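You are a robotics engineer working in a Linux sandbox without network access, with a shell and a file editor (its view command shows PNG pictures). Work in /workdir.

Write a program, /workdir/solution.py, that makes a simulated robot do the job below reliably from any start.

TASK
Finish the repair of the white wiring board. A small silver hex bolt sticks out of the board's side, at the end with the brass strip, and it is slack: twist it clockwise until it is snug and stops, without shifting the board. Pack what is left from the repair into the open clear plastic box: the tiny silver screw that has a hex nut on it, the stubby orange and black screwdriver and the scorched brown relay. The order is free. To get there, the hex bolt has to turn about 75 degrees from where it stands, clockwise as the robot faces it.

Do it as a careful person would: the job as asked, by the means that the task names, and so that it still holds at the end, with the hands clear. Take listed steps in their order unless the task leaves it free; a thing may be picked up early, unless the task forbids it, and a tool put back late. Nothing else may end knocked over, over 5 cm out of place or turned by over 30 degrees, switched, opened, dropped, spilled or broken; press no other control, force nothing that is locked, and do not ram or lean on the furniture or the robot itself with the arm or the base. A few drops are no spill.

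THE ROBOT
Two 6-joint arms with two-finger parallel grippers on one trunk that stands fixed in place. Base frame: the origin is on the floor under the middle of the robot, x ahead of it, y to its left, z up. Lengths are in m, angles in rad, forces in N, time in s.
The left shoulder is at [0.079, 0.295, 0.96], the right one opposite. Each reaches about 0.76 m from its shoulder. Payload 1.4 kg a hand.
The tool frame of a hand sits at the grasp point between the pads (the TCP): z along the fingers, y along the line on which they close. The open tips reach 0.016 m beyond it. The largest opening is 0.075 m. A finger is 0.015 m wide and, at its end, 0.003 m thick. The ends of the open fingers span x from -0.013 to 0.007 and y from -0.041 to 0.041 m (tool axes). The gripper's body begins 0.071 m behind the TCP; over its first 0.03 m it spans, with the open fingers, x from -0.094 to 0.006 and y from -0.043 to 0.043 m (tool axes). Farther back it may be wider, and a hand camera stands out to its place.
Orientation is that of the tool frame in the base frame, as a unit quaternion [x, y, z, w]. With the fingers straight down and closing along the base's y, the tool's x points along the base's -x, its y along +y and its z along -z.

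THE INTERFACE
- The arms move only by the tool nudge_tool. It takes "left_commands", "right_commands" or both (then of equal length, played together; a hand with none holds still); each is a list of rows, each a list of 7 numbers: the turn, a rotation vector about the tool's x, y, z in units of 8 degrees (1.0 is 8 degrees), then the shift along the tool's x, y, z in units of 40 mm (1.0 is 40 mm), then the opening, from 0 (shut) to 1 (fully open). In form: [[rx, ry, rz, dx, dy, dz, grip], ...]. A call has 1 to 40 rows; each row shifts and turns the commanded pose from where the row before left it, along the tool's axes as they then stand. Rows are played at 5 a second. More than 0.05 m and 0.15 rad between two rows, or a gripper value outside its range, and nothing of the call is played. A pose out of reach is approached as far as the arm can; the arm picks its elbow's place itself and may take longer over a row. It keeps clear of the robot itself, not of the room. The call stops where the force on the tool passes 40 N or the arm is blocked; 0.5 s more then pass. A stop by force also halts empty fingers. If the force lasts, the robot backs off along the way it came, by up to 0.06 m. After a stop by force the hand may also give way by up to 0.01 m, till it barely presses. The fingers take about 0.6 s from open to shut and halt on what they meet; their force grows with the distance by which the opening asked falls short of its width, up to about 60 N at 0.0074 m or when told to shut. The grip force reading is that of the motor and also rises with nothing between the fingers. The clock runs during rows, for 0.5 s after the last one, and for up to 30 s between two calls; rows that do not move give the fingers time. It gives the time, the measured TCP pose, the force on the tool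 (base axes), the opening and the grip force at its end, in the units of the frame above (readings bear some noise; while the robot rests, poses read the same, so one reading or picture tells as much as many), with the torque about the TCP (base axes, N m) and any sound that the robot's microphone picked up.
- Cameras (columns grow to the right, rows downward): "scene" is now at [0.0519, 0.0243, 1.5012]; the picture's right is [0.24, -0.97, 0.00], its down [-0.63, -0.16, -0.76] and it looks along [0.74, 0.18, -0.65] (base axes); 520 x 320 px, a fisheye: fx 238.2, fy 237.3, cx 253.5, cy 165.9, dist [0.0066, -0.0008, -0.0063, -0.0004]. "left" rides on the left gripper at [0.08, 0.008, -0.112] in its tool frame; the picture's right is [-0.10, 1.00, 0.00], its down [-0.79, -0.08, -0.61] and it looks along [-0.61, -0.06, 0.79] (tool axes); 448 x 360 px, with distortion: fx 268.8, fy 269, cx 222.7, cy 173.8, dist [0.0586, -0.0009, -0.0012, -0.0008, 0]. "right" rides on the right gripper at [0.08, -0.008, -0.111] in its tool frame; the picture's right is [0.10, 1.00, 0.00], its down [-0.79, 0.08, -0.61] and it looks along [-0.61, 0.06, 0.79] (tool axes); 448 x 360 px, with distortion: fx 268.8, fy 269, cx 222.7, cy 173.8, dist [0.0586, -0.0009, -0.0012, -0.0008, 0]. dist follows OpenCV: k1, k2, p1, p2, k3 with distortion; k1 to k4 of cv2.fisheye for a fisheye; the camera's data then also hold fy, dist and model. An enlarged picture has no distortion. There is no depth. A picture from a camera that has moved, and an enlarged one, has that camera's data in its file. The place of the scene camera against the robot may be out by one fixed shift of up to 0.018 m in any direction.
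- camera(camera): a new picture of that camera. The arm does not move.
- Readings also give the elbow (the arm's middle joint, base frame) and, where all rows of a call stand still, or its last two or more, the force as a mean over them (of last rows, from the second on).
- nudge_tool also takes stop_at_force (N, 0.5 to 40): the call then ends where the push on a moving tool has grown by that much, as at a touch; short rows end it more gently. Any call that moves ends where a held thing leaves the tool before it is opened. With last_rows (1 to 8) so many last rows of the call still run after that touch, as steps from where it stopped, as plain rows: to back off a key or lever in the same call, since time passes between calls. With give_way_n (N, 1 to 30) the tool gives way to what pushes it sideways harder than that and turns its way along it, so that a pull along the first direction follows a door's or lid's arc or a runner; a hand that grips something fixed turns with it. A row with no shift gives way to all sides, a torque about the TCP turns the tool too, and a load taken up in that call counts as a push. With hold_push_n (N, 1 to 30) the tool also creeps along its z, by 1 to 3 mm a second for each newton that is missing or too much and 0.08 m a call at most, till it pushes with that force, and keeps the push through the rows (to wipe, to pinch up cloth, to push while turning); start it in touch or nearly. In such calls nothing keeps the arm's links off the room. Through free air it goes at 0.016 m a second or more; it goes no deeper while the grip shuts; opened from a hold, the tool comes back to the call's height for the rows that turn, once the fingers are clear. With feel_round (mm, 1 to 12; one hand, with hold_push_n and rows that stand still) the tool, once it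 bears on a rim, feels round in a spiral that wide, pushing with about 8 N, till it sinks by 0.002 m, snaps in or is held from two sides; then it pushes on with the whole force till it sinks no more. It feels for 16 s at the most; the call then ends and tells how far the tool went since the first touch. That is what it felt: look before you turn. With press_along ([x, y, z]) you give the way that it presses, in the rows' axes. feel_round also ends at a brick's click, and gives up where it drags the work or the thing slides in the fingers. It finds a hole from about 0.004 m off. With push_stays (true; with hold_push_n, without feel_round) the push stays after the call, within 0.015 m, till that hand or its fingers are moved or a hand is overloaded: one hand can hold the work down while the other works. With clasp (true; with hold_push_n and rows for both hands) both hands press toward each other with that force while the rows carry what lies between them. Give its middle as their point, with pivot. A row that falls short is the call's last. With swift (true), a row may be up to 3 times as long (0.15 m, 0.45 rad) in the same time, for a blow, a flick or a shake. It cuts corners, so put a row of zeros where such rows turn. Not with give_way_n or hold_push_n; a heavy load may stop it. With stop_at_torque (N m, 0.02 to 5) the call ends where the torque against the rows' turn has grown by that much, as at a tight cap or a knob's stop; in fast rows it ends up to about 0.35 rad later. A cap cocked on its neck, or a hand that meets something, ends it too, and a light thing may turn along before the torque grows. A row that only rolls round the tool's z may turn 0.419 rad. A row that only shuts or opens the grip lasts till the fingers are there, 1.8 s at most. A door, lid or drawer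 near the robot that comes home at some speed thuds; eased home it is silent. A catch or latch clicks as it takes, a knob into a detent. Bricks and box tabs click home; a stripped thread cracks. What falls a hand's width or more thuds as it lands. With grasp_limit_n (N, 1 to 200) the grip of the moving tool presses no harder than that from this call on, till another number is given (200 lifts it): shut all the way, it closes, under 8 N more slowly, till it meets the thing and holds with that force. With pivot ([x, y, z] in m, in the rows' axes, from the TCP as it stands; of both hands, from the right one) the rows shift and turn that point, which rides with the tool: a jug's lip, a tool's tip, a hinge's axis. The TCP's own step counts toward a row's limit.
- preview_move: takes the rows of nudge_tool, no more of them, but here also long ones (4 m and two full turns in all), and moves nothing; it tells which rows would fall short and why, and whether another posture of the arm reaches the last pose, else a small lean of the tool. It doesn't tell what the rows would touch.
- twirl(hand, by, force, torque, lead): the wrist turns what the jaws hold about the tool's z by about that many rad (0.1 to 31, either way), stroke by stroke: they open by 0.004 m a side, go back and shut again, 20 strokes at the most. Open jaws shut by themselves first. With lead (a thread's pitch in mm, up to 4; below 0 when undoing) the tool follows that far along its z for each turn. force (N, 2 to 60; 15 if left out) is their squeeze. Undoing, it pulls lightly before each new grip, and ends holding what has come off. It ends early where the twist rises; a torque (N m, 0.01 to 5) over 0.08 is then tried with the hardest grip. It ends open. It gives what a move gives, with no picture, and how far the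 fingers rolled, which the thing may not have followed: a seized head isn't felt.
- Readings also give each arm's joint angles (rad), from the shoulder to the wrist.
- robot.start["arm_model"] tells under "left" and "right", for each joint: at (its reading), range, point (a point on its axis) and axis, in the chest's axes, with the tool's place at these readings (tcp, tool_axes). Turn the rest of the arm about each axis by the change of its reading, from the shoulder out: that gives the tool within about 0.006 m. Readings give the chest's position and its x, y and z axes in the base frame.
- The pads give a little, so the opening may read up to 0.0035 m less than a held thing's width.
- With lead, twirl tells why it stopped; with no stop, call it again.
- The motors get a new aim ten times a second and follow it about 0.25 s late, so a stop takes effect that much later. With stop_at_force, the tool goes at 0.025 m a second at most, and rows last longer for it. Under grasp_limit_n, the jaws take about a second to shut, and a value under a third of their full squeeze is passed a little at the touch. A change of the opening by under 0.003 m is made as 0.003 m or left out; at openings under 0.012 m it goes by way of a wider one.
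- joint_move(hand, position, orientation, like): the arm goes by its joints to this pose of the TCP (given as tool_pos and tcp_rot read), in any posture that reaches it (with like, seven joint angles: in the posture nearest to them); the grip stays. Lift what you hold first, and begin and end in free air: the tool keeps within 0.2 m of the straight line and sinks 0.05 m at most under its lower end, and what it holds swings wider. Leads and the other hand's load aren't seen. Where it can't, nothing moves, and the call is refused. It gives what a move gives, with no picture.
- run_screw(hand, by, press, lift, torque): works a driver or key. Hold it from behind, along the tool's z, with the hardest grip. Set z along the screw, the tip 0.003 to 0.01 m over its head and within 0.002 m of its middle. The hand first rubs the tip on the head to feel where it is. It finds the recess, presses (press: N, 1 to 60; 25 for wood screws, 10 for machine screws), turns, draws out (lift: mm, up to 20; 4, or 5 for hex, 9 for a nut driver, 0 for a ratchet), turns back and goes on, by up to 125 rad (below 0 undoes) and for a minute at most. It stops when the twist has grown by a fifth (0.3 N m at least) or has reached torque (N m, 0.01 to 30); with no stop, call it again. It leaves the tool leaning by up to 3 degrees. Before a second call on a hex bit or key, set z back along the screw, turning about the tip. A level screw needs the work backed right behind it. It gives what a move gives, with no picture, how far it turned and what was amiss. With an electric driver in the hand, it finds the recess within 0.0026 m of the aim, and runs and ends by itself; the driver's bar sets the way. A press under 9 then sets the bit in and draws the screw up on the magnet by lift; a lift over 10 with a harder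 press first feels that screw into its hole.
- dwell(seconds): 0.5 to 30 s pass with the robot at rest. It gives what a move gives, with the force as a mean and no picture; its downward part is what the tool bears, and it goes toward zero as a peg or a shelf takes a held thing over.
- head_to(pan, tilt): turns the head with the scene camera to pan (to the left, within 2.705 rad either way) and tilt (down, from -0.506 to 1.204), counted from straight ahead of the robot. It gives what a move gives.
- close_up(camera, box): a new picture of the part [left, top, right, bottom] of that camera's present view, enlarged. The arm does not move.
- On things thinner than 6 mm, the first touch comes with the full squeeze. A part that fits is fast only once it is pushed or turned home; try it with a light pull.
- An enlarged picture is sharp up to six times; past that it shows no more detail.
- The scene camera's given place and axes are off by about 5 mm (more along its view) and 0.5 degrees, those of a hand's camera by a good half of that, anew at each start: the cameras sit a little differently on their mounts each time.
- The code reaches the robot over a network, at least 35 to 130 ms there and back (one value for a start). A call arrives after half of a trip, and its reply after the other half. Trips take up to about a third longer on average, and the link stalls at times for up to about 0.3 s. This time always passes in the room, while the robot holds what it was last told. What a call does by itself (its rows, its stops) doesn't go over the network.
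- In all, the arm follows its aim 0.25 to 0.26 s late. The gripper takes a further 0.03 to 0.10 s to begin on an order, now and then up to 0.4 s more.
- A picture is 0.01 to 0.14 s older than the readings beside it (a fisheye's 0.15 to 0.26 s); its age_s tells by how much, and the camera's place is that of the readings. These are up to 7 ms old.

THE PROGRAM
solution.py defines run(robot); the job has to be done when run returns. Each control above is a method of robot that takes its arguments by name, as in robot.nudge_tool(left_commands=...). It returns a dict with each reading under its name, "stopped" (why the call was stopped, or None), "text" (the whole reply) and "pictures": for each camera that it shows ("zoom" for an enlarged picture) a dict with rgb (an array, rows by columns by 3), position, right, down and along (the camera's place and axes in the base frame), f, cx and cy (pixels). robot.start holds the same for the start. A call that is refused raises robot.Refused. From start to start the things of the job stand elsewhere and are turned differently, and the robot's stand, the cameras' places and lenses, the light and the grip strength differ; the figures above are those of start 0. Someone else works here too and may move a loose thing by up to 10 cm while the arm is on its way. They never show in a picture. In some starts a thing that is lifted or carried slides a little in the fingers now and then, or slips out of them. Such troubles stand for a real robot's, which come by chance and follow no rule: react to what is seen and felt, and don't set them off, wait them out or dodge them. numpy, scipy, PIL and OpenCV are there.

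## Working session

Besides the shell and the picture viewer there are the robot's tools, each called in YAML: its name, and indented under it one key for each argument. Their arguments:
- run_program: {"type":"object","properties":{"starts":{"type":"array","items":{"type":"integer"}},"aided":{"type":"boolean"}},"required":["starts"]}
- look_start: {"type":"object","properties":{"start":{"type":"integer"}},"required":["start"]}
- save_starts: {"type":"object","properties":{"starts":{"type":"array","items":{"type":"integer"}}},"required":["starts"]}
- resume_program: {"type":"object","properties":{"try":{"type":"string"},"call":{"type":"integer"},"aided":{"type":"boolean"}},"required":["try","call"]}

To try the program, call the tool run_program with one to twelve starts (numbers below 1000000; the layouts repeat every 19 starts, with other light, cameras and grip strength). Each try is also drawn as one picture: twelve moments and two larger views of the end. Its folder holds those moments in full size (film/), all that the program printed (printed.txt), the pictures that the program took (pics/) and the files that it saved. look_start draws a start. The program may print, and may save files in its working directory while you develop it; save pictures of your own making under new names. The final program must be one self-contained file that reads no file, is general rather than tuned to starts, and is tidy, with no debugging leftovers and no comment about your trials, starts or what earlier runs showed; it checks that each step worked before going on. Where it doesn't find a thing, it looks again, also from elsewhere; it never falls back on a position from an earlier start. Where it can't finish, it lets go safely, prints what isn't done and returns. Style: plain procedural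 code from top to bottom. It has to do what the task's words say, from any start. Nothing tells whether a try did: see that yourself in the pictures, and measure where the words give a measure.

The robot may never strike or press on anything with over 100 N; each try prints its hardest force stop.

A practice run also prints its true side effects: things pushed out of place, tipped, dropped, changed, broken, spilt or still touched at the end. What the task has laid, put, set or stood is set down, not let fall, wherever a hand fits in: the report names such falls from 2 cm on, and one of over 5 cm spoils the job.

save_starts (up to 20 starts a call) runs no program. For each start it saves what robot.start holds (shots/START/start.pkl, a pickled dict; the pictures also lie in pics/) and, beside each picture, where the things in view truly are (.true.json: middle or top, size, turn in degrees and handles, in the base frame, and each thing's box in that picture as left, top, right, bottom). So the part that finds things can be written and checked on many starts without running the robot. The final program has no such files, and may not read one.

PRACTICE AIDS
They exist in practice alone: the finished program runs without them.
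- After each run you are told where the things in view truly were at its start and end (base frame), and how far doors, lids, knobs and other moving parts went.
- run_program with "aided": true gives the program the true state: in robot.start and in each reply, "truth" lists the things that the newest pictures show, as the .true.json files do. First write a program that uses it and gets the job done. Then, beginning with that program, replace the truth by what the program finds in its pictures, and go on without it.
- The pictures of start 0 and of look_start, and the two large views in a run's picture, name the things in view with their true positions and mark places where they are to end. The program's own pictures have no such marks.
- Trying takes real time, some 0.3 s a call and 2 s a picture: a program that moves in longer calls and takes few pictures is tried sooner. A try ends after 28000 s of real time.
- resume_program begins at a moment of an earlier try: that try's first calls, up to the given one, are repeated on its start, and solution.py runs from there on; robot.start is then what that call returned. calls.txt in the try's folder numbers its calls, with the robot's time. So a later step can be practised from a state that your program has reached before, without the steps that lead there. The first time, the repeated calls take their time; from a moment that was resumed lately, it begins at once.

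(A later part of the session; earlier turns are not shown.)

View /workdir/v/a.png

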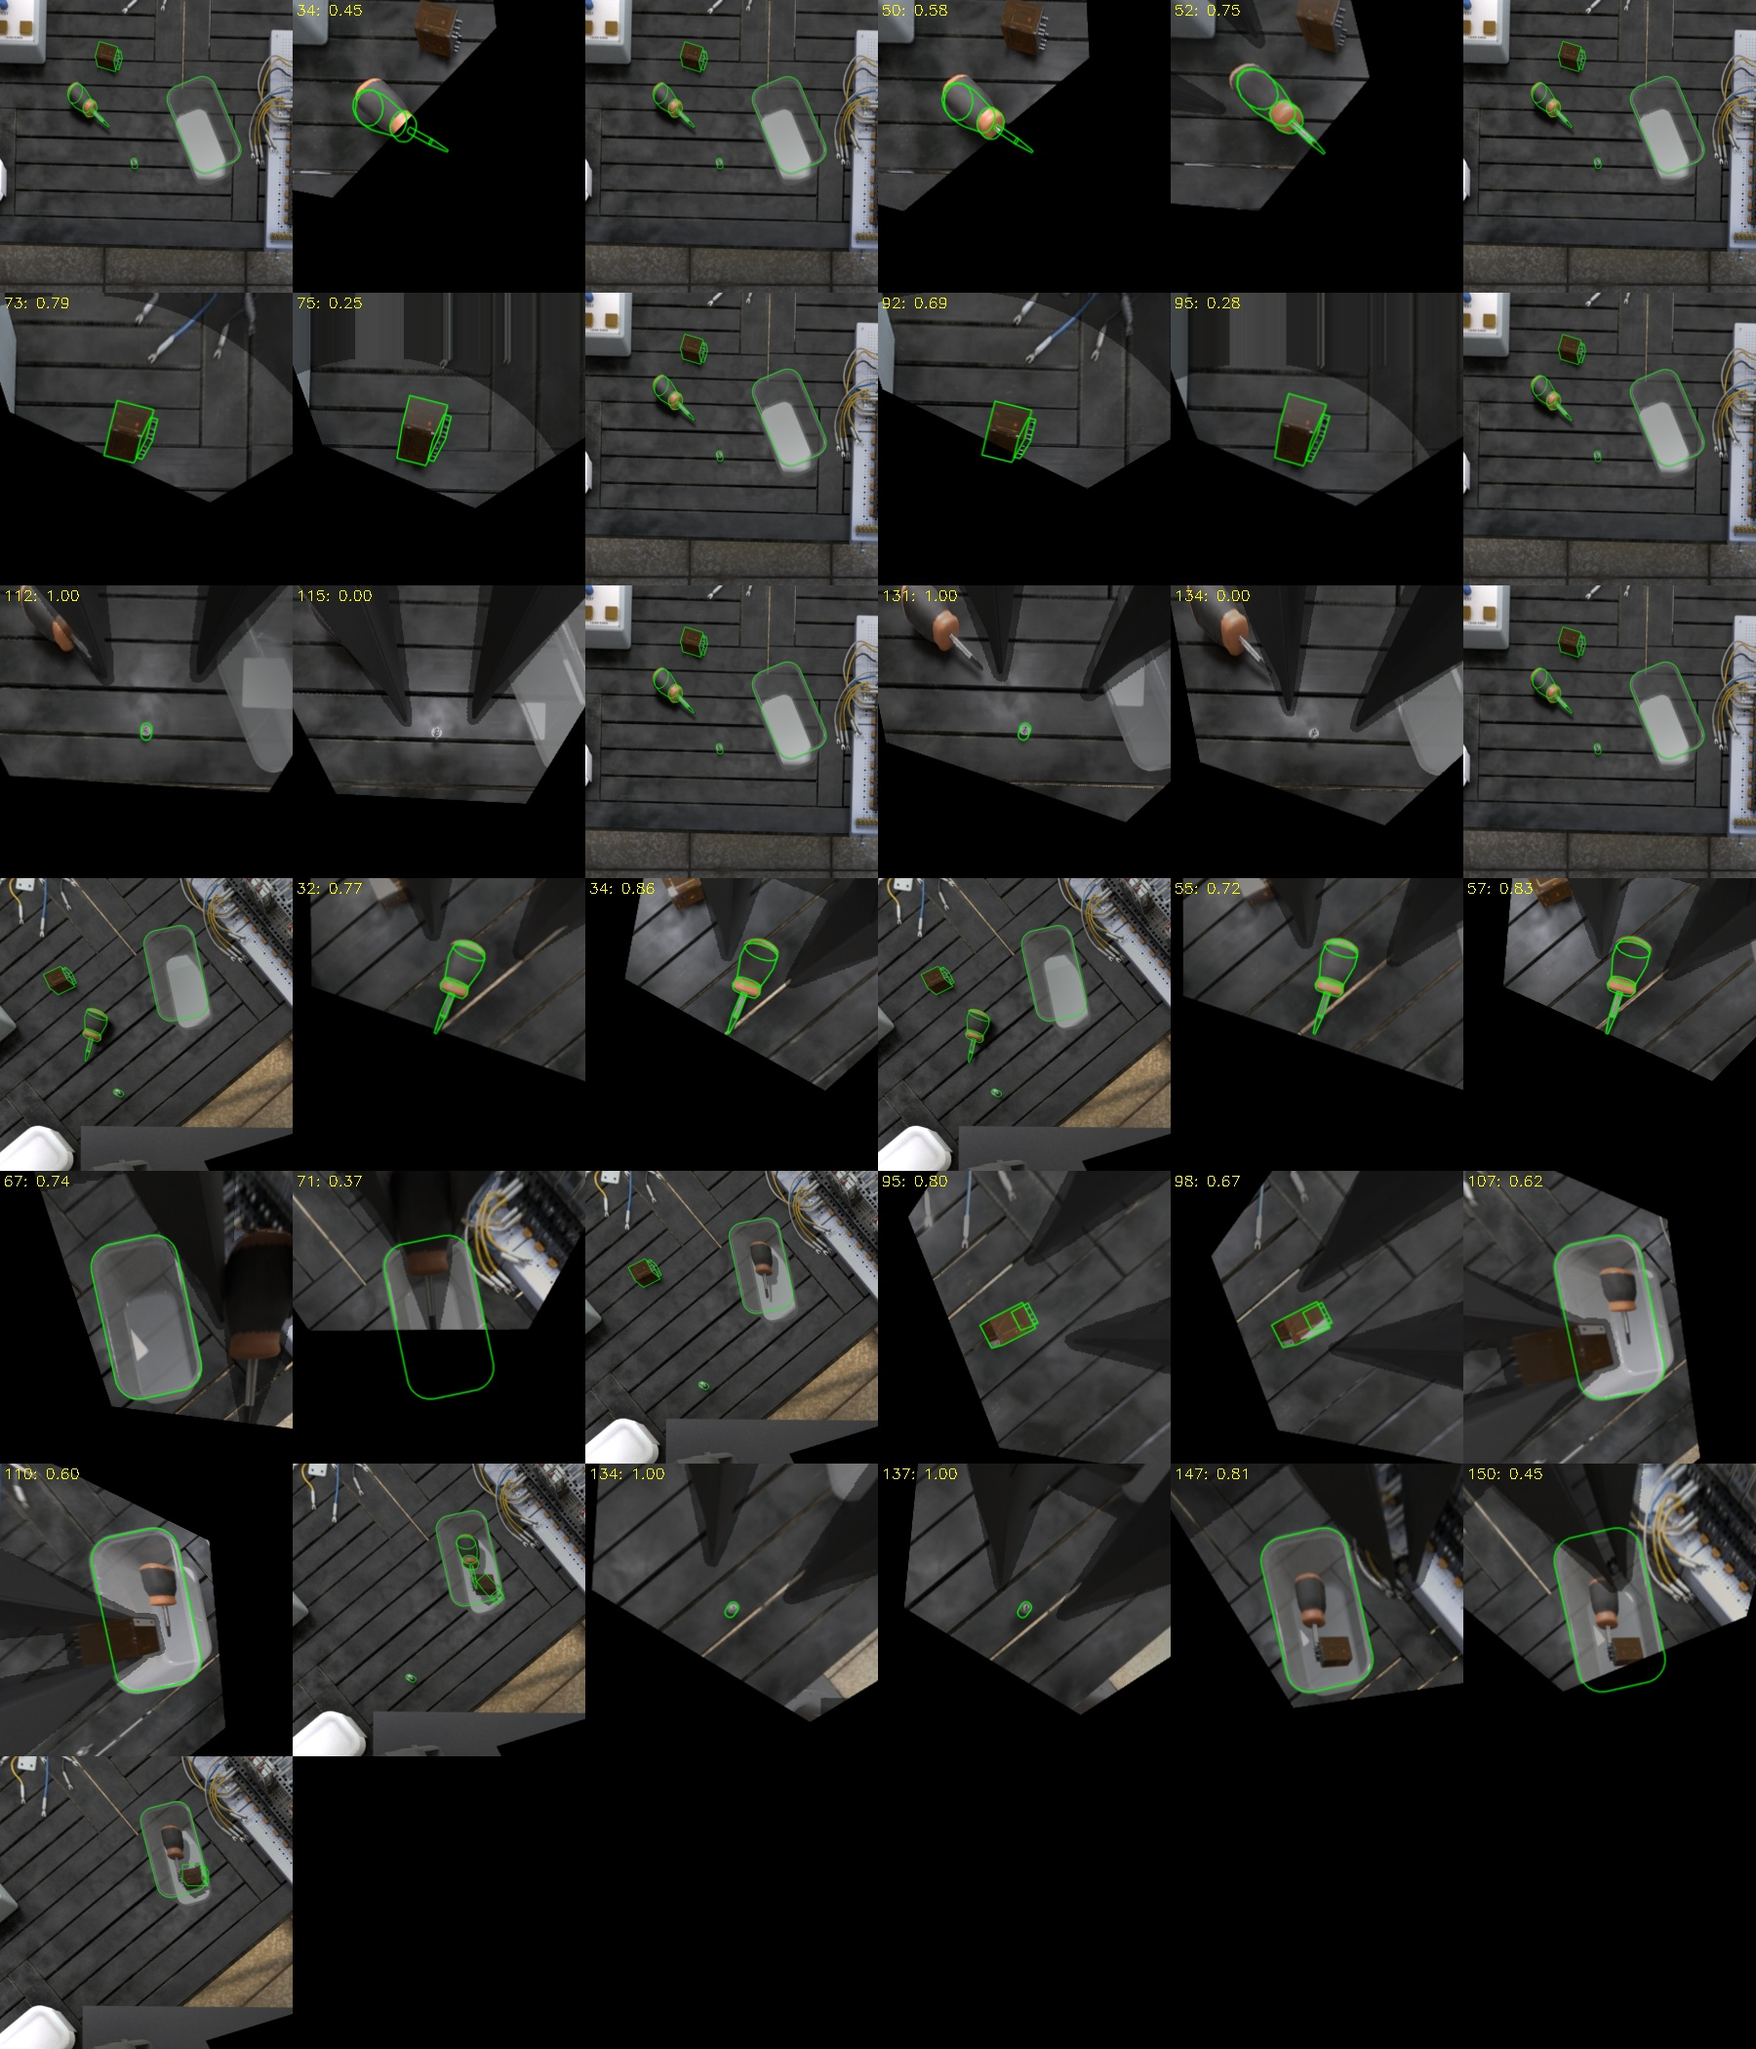

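```bash
cd /workdir && cat mk.sh && wc -l p*.py dev.py && ls runs | tail -20
```

```text
cat p1_base.py p2_plan.py p3_pic.py p4_bolt_see.py p5_see.py p5b_things.py p6_pack.py p6b_do.py p7_bolt.py p8_run.py dev.py > solution.py; python3 -m pyflakes solution.py 2>/dev/null; python3 -c "import ast;ast.parse(open('solution.py').read())"
  137 p1_base.py
  186 p2_plan.py
  121 p3_pic.py
   59 p4_bolt_see.py
  178 p5_see.py
  241 p5b_things.py
  144 p6_pack.py
  252 p6b_do.py
  120 p7_bolt.py
   15 p8_run.py
   47 dev.py
 1500 total
002_start0
003_start0
004_start14
005_start1
006_start1
006_start15
007_start10
007_start11
007_start16
007_start2
007_start4
007_start9
008_start3
009_start7
009_start8
010_start8
011_start3
012_start0
012_start3
```

```bash
cd /workdir && cat p1_base.py p2_plan.py
```

```text
"""Tighten the hex bolt of the wiring board and pack the leftovers into the clear box."""
import cv2
import numpy as np
from scipy import ndimage, optimize
from scipy.spatial.transform import Rotation

UP = np.array([0.0, 0.0, 1.0])
DOWNWARD = np.diag([-1.0, 1.0, -1.0])
SIDE = {"left": 1, "right": -1}
FULL_OPENING = 0.075
TIP = 0.016

# The arm: link lengths, and the ranges of bearing, shoulder, elbow bend, wrist pitch, wrist yaw and roll.
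UPPER_ARM, FOREARM, WRIST, WRIST_RADIUS = 0.264, 0.2522, 0.074, 0.042
WRIST_IN_TOOL = np.array([-0.0435, 0.0, -0.1665])
JOINT_LOW = np.array([-2.5, -1.53, -1.0, -1.535, -1.535, -2.059])
JOINT_HIGH = np.array([2.5, 2.059, 2.81, 1.535, 1.535, 2.059])


class Failed(Exception):
    """A step did not work out."""


# ---------------------------------------------------------------- geometry

def turn(vector):
    return Rotation.from_rotvec(vector).as_matrix()


def turn_vector(matrix):
    return Rotation.from_matrix(matrix).as_rotvec()


def heading(yaw):
    return np.array([np.cos(yaw), np.sin(yaw), 0.0])


def wrapped(angle, period, low):
    return (angle - low) % period + low


def attitude(yaw, pitch, slope):
    """Tool axes with the fingers leaning toward yaw by pitch and the closing line sloping by slope."""
    angles = np.stack(np.broadcast_arrays(yaw, slope, -np.asarray(pitch)), -1)
    return Rotation.from_euler("ZXY", angles).as_matrix() @ DOWNWARD


def shoulder(hand):
    return np.array([0.06, 0.3 * SIDE[hand], 0.96])


def joints_of(hand, pos, axes):
    """Joint angles for tool poses, and how far the two long links have to span."""
    wrist = pos + axes @ WRIST_IN_TOOL - shoulder(hand)
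    bearing = np.arctan2(wrist[..., 1], wrist[..., 0])
    local = turn(-bearing[..., None] * UP) @ axes
    pitch = np.arctan2(local[..., 0, 2], local[..., 2, 2]) % (2 * np.pi)
    out = np.hypot(wrist[..., 0], wrist[..., 1]) - 0.02 - WRIST * np.sin(pitch)
    rise = wrist[..., 2] - WRIST * np.cos(pitch)
    span = np.hypot(out, rise)
    bend = np.arccos(np.clip((span ** 2 - UPPER_ARM ** 2 - FOREARM ** 2) / (2 * UPPER_ARM * FOREARM), -1, 1))
    lean = np.arctan2(out, rise) - np.arctan2(FOREARM * np.sin(bend), UPPER_ARM + FOREARM * np.cos(bend))
    yaw = -np.arcsin(np.clip(local[..., 1, 2], -1, 1))
    roll = np.arctan2(local[..., 1, 0], local[..., 1, 1])
    return np.stack([bearing, lean, bend + 0.24, pitch - lean - bend - 0.24, yaw, roll], -1), span


def poses_of(hand, joints):
    """Tool poses for rows of joint angles."""
    bearing, lean, elbow, wrist, yaw, roll = joints.T
    fore, pitch = lean + elbow - 0.24, lean + elbow + wrist
    out = 0.02 + UPPER_ARM * np.sin(lean) + FOREARM * np.sin(fore) + WRIST * np.sin(pitch)
    rise = UPPER_ARM * np.cos(lean) + FOREARM * np.cos(fore) + WRIST * np.cos(pitch)
    axes = turn(bearing[:, None] * UP) @ Rotation.from_euler("YXZ", np.c_[pitch, yaw, roll]).as_matrix()
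    pos = shoulder(hand) + np.c_[out * np.cos(bearing), out * np.sin(bearing), rise] - axes @ WRIST_IN_TOOL
    return pos, axes


# ---------------------------------------------------------------- moving

def read_pose(job, hand):
    reply = job["reply"]
    return np.array(reply[hand + "_tool_pos"]), Rotation.from_quat(reply[hand + "_tcp_rot"]).as_matrix()


def true_pose(job, hand):
    """The tool's pose in the frame of the table map, by the error that was last measured."""
    pos, axes = read_pose(job, hand)
    shift, twist = job["error"][hand]
    return pos + shift, axes @ twist


def as_read(job, hand, pos, axes):
    """What the arm has to read for the tool to be truly at this pose."""
    shift, twist = job["error"][hand]
    return pos - shift, axes @ twist.T


def rows_through(job, hand, poses, step):
    """Rows that lead from the present pose through the given read poses."""
    pos, axes = read_pose(job, hand)
    grip = job["opening"][hand] / FULL_OPENING
    rows = []
    for goal, goal_axes in poses:
        twist = turn_vector(axes.T @ goal_axes)
        count = int(max(np.linalg.norm(goal - pos) / step, np.linalg.norm(twist) / (3 * step))) + 1
        for i in range(count):
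            shift = (axes @ turn(twist * i / count)).T @ (goal - pos) / count
            rows.append([*(twist / count / np.radians(8)).tolist(), *(shift / 0.04).tolist(), grip])
        pos, axes = goal, goal_axes
    return rows


def play(job, hand, rows, **options):
    for first in range(0, len(rows), 40):
        job["reply"] = job["robot"].nudge_tool(**{hand + "_commands": rows[first:first + 40]}, **options)
        if job["reply"]["stopped"]:
            raise Failed("the %s hand was stopped: %s" % (hand, job["reply"]["stopped"]))


def move(job, hand, pos, axes, within=0.003, tries=3, step=0.02):
    """Goes straight to a true pose and works off what friction and sag leave over."""
    goal = as_read(job, hand, pos, axes)
    for _ in range(tries):
        play(job, hand, rows_through(job, hand, [goal], step))
        now, now_axes = read_pose(job, hand)
        if np.linalg.norm(now - goal[0]) < within and np.linalg.norm(turn_vector(now_axes.T @ goal[1])) < 0.03:
            break


def set_opening(job, hand, width, **options):
    """Opens or shuts the fingers; gives the opening that they reach."""
    job["opening"][hand] = float(np.clip(width, 0, FULL_OPENING))
    play(job, hand, [[0, 0, 0, 0, 0, 0, job["opening"][hand] / FULL_OPENING]] * 2, **options)
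    return job["reply"][hand + "_grip_width"]


# ---------------------------------------------------------------- keeping clear

# A finger's outline: height along the tool's z, the x of its sloping edge, and its thickness.
FINGER = [(0.016, -0.004, 0.003), (0.006, -0.014, 0.0045), (-0.004, -0.023, 0.006), (-0.014, -0.033, 0.0075),
          (-0.024, -0.043, 0.012), (-0.033, -0.052, 0.015), (-0.042, -0.065, 0.017), (-0.055, -0.09, 0.021),
          (-0.07, -0.094, 0.021)]
PLATE = (np.array([0.0, 0.0, 0.825]), 0.0, np.array([0.16, 0.42, 0.025]))
BOX_HALF, BOX_HEIGHT, BOX_CORNER = np.array([0.081, 0.045]), 0.061, 0.024
BOX_FLOOR_HALF, BOX_LIP, BOX_BOTTOM = np.array([0.069, 0.033]), 0.005, 0.003
TABLE, CLUTTER_HEIGHT = 0.705, 0.06
NO_LOAD = np.zeros((0, 3))
MAP_CORNER, MAP_CELL, MAP_SHAPE = np.array([0.05, -0.65]), 0.001, (1050, 1500)


def finger_points(opening):
    return np.array([[x, side * (opening / 2 + thick), z] for z, back, thick in FINGER
                     for x in (0.006, back / 2, back) for side in (-1, 1)])


def body_points(hand):
    """Points on the gripper's body, the camera and its boom."""
    body = [[x, y, z] for x in (-0.094, -0.044, 0.006) for y in (-0.043, 0.0, 0.043) for z in (-0.075, -0.1)]
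    camera = [[0.088 + x, 0.009 * SIDE[hand] + y, -0.122 + z] for y in (-0.015, 0.015)
              for x, z in ((-0.019, 0), (0.019, 0), (0, -0.019), (0, 0.019))]
    boom = [[x, 0.005 * SIDE[hand], -0.113] for x in (0.015, 0.035, 0.055)]
    motor = [[-0.0435 + x, y, -0.17] for x, y in ((-0.035, 0), (0.035, 0), (0, -0.035), (0, 0.035))]
    return np.array(body + camera + boom + motor)


def placed(points, pos, axes):
    return pos[..., None, :] + points @ np.swapaxes(axes, -1, -2)


def outside(*gaps):
    """Signed distance from a solid, given the signed gaps along its square axes."""
    return np.sqrt(sum(np.maximum(gap, 0) ** 2 for gap in gaps)) + np.minimum(np.maximum.reduce(gaps), 0)


def block_distance(points, block):
    centre, yaw, half = block
    x, y, z = (points[..., i] - centre[i] for i in range(3))
    along, across = x * np.cos(yaw) + y * np.sin(yaw), y * np.cos(yaw) - x * np.sin(yaw)
    return outside(np.abs(along) - half[0], np.abs(across) - half[1], np.abs(z) - half[2])


def board_blocks(job):
    """The table, the board, its brass strip and its fittings, as seen from the bolt's head."""
    head, yaw = job["board"]
    spans = [((0.02, 1.0), (-0.45, 1.2), (-0.06, -0.009)), ((0.0175, 0.42), (-0.23, 0.02), (-0.009, 0.009)),
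             ((0.032, 0.048), (-0.23, 0.012), (0, 0.023)), ((0.055, 0.42), (-0.23, -0.01), (0, 0.04)),
             ((0.055, 0.42), (-0.22, -0.038), (0, 0.076)), ((0.16, 0.38), (0, 0.06), (0, 0.035))]
    return [(head + turn(yaw * UP) @ np.mean(span, 1), yaw, np.diff(span)[:, 0] / 2) for span in spans]


def bolt_block(job):
    head, yaw = job["board"]
    return head + 0.008 * heading(yaw), yaw, np.array([0.01, 0.006, 0.006])


def box_block(job):
    centre, yaw = job["box"]
    return centre + UP * BOX_HEIGHT / 2, yaw, np.append(BOX_HALF, BOX_HEIGHT / 2)


def blocks_of(thing):
    """A block round each part of a thing."""
    spans = [(points.min(0), points.max(0)) for points, _ in thing["shape"]]
    return [(laid((low + high)[None] / 2, thing["place"][None])[0, 0], thing["place"][2], (high - low) / 2)
            for low, high in spans]


def known_blocks(job, but=None):
    things = [block for name, thing in job["things"].items() if name != but for block in blocks_of(thing)]
    return board_blocks(job) + [bolt_block(job), box_block(job)] + things if "board" in job else []


def map_cells(points):
    cells = np.clip(np.round((points[..., :2] - MAP_CORNER) / MAP_CELL).astype(int), 0, np.array(MAP_SHAPE) - 1)
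    return cells[..., 0], cells[..., 1]


def room_distance(job, hand, points, blocks):
    """Distance of points from the blocks, the robot's own plate and the other things on the table."""
    low, high = points.reshape(-1, 3).min(0), points.reshape(-1, 3).max(0)
    gaps = [block_distance(points, block) for block in blocks
            if np.linalg.norm(block[0] - np.clip(block[0], low, high)) < np.linalg.norm(block[2]) + 0.05]
    gaps.append(block_distance(points - job["error"][hand][0], PLATE))
    beside = job["clutter"][map_cells(points)]
    gaps.append(outside(beside, points[..., 2] - TABLE - CLUTTER_HEIGHT - np.clip(-beside, 0, CLUTTER_HEIGHT)))
    return np.minimum.reduce(gaps).min(-1)


def pit_distance(job, points):
    """Distance of points from the walls of the box, for points that belong inside or above it."""
    centre, yaw = job["box"]
    local = (points - centre) @ turn(yaw * UP)
    rise = np.clip(local[..., 2:] / BOX_HEIGHT, 0, 1)
    gaps = np.abs(local[..., :2]) - BOX_FLOOR_HALF - rise * (BOX_HALF - BOX_LIP - BOX_FLOOR_HALF) + 0.015
    return outside(0.015 - outside(gaps[..., 0], gaps[..., 1]), local[..., 2] - BOX_HEIGHT)


def shortfall(value, wanted):
    """Zero where the value is as large as wanted, one where it is zero, and growing fast beyond."""
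    return np.maximum(1 - value / wanted, 0) ** 2


def arm_cost(job, hand, pos, axes):
    """Grows as true poses come near the ends of the arm's reach and joints, or bring the wrist to the plate."""
    pos, axes = as_read(job, hand, pos, axes)
    joints, span = joints_of(hand, pos, axes)
    slack, room = UPPER_ARM + FOREARM - span, np.minimum(joints - JOINT_LOW, JOINT_HIGH - joints).min(-1)
    wrist = block_distance(pos + axes @ WRIST_IN_TOOL, PLATE) - WRIST_RADIUS
    return (0.5 * shortfall(slack, 0.03) + 4 * shortfall(slack, 0.004) + 4 * shortfall(room, 0.15)
            + 4 * shortfall(wrist, 0.015))


def search(cost, low, high, rng, count=2500, rounds=7):
    """Finds a low value of cost(rows of parameters) by sampling ever closer round the best ones."""
    low, high = np.array(low, float), np.array(high, float)
    pool = rng.uniform(low, high, (count, len(low)))
    values = cost(pool)
    for i in range(rounds):
        best = np.argsort(values)[:max(24 >> i, 3)]
        spread = (high - low) * 0.12 * 0.68 ** i
        fresh = np.clip(rng.normal(pool[rng.choice(best, count // 6)], spread), low, high)
        pool, values = np.r_[pool[best], fresh], np.r_[values[best], cost(fresh)]
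    return pool[values.argmin()], values.min()


def evolve(cost, bounds, rng):
    """Finds a low value of cost(rows of parameters) where there are many parameters."""
    found = optimize.differential_evolution(lambda columns: cost(columns.T), bounds, strategy="randtobest1bin",
                                            maxiter=110, popsize=11, tol=0.003, recombination=0.85, seed=rng,
                                            polish=False, updating="deferred", vectorized=True)
    return found.x, found.fun


def plan_way(job, hand, pos, axes):
    """Read poses of a bowed way in joint space to a true pose, clear of everything known."""
    first, last = joints_of(hand, *read_pose(job, hand))[0], joints_of(hand, *as_read(job, hand, pos, axes))[0]
    points = np.r_[finger_points(job["opening"][hand]), body_points(hand), job["load"][hand]]
    blocks = known_blocks(job)
    shift, twist = job["error"][hand]
    waves = np.arange(1, 8)

    def way(bows, count):
        phase = np.linspace(0, np.pi, count)[:, None]
        shapes = np.sin(phase) * np.sin(waves * phase) / waves ** 1.5
        return first + (0.5 - 0.5 * np.cos(phase)) * (last - first) + shapes @ bows.reshape(-1, 6), shapes

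    def judge(joints):
        at, at_axes = poses_of(hand, joints)
        gap = room_distance(job, hand, placed(points, at + shift, at_axes @ twist), blocks)
        return gap, arm_cost(job, hand, at + shift, at_axes @ twist)

    def cost(bows):
        joints, shapes = way(bows, 44)
        gap, strain = judge((joints + 0.003 * np.eye(7, 6, -1)[:, None]).reshape(-1, 6))
        parts = (shortfall(gap, 0.035) + 4 * shortfall(gap, 0.013) + strain).reshape(7, -1)
        total = 1 + parts[0].sum() + bows @ bows
        return np.log(total), ((shapes.T @ (parts[1:] - parts[0]).T).ravel() / 0.003 + 2 * bows) / total

    for attempt in range(25):
        bows = job["rng"].normal(0, min(0.15 * attempt, 0.6), 6 * len(waves))
        bows = optimize.minimize(cost, bows, jac=True, method="L-BFGS-B", options={"maxfun": 120, "ftol": 3e-4}).x
        joints = way(bows, 400)[0]
        gap, strain = judge(joints)
        if gap.min() > min(gap[0], gap[-1], 0.012) - 0.003 and strain.max() < max(strain[0], strain[-1]) + 2:
            note('way', attempt, gap.min() * 1000, strain.max(), np.abs(np.diff(joints, axis=0)).sum(0))
            return poses_of(hand, joints)
    raise Failed("no clear way for the %s hand" % hand)


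def travel(job, hand, pos, axes, step=0.03):
    """Takes the hand to a true pose round whatever is in the way."""
    at, at_axes = plan_way(job, hand, pos, axes)
    length = np.maximum(np.linalg.norm(np.diff(at, axis=0), axis=1),
                        np.linalg.norm(turn_vector(at_axes[1:] @ at_axes[:-1].swapaxes(1, 2)), axis=1) / 3)
    ease = np.minimum(np.cumsum(length), np.cumsum(length[::-1])[::-1])
    count = np.cumsum(length / np.minimum(0.008 + 0.3 * ease, 0.8 * step))
    marks = np.r_[np.nonzero(np.diff(np.floor(count)))[0] + 1, -1]
    rows = rows_through(job, hand, list(zip(at[marks], at_axes[marks])), step)
    play(job, hand, rows)
    move(job, hand, pos, axes, tries=2)
```

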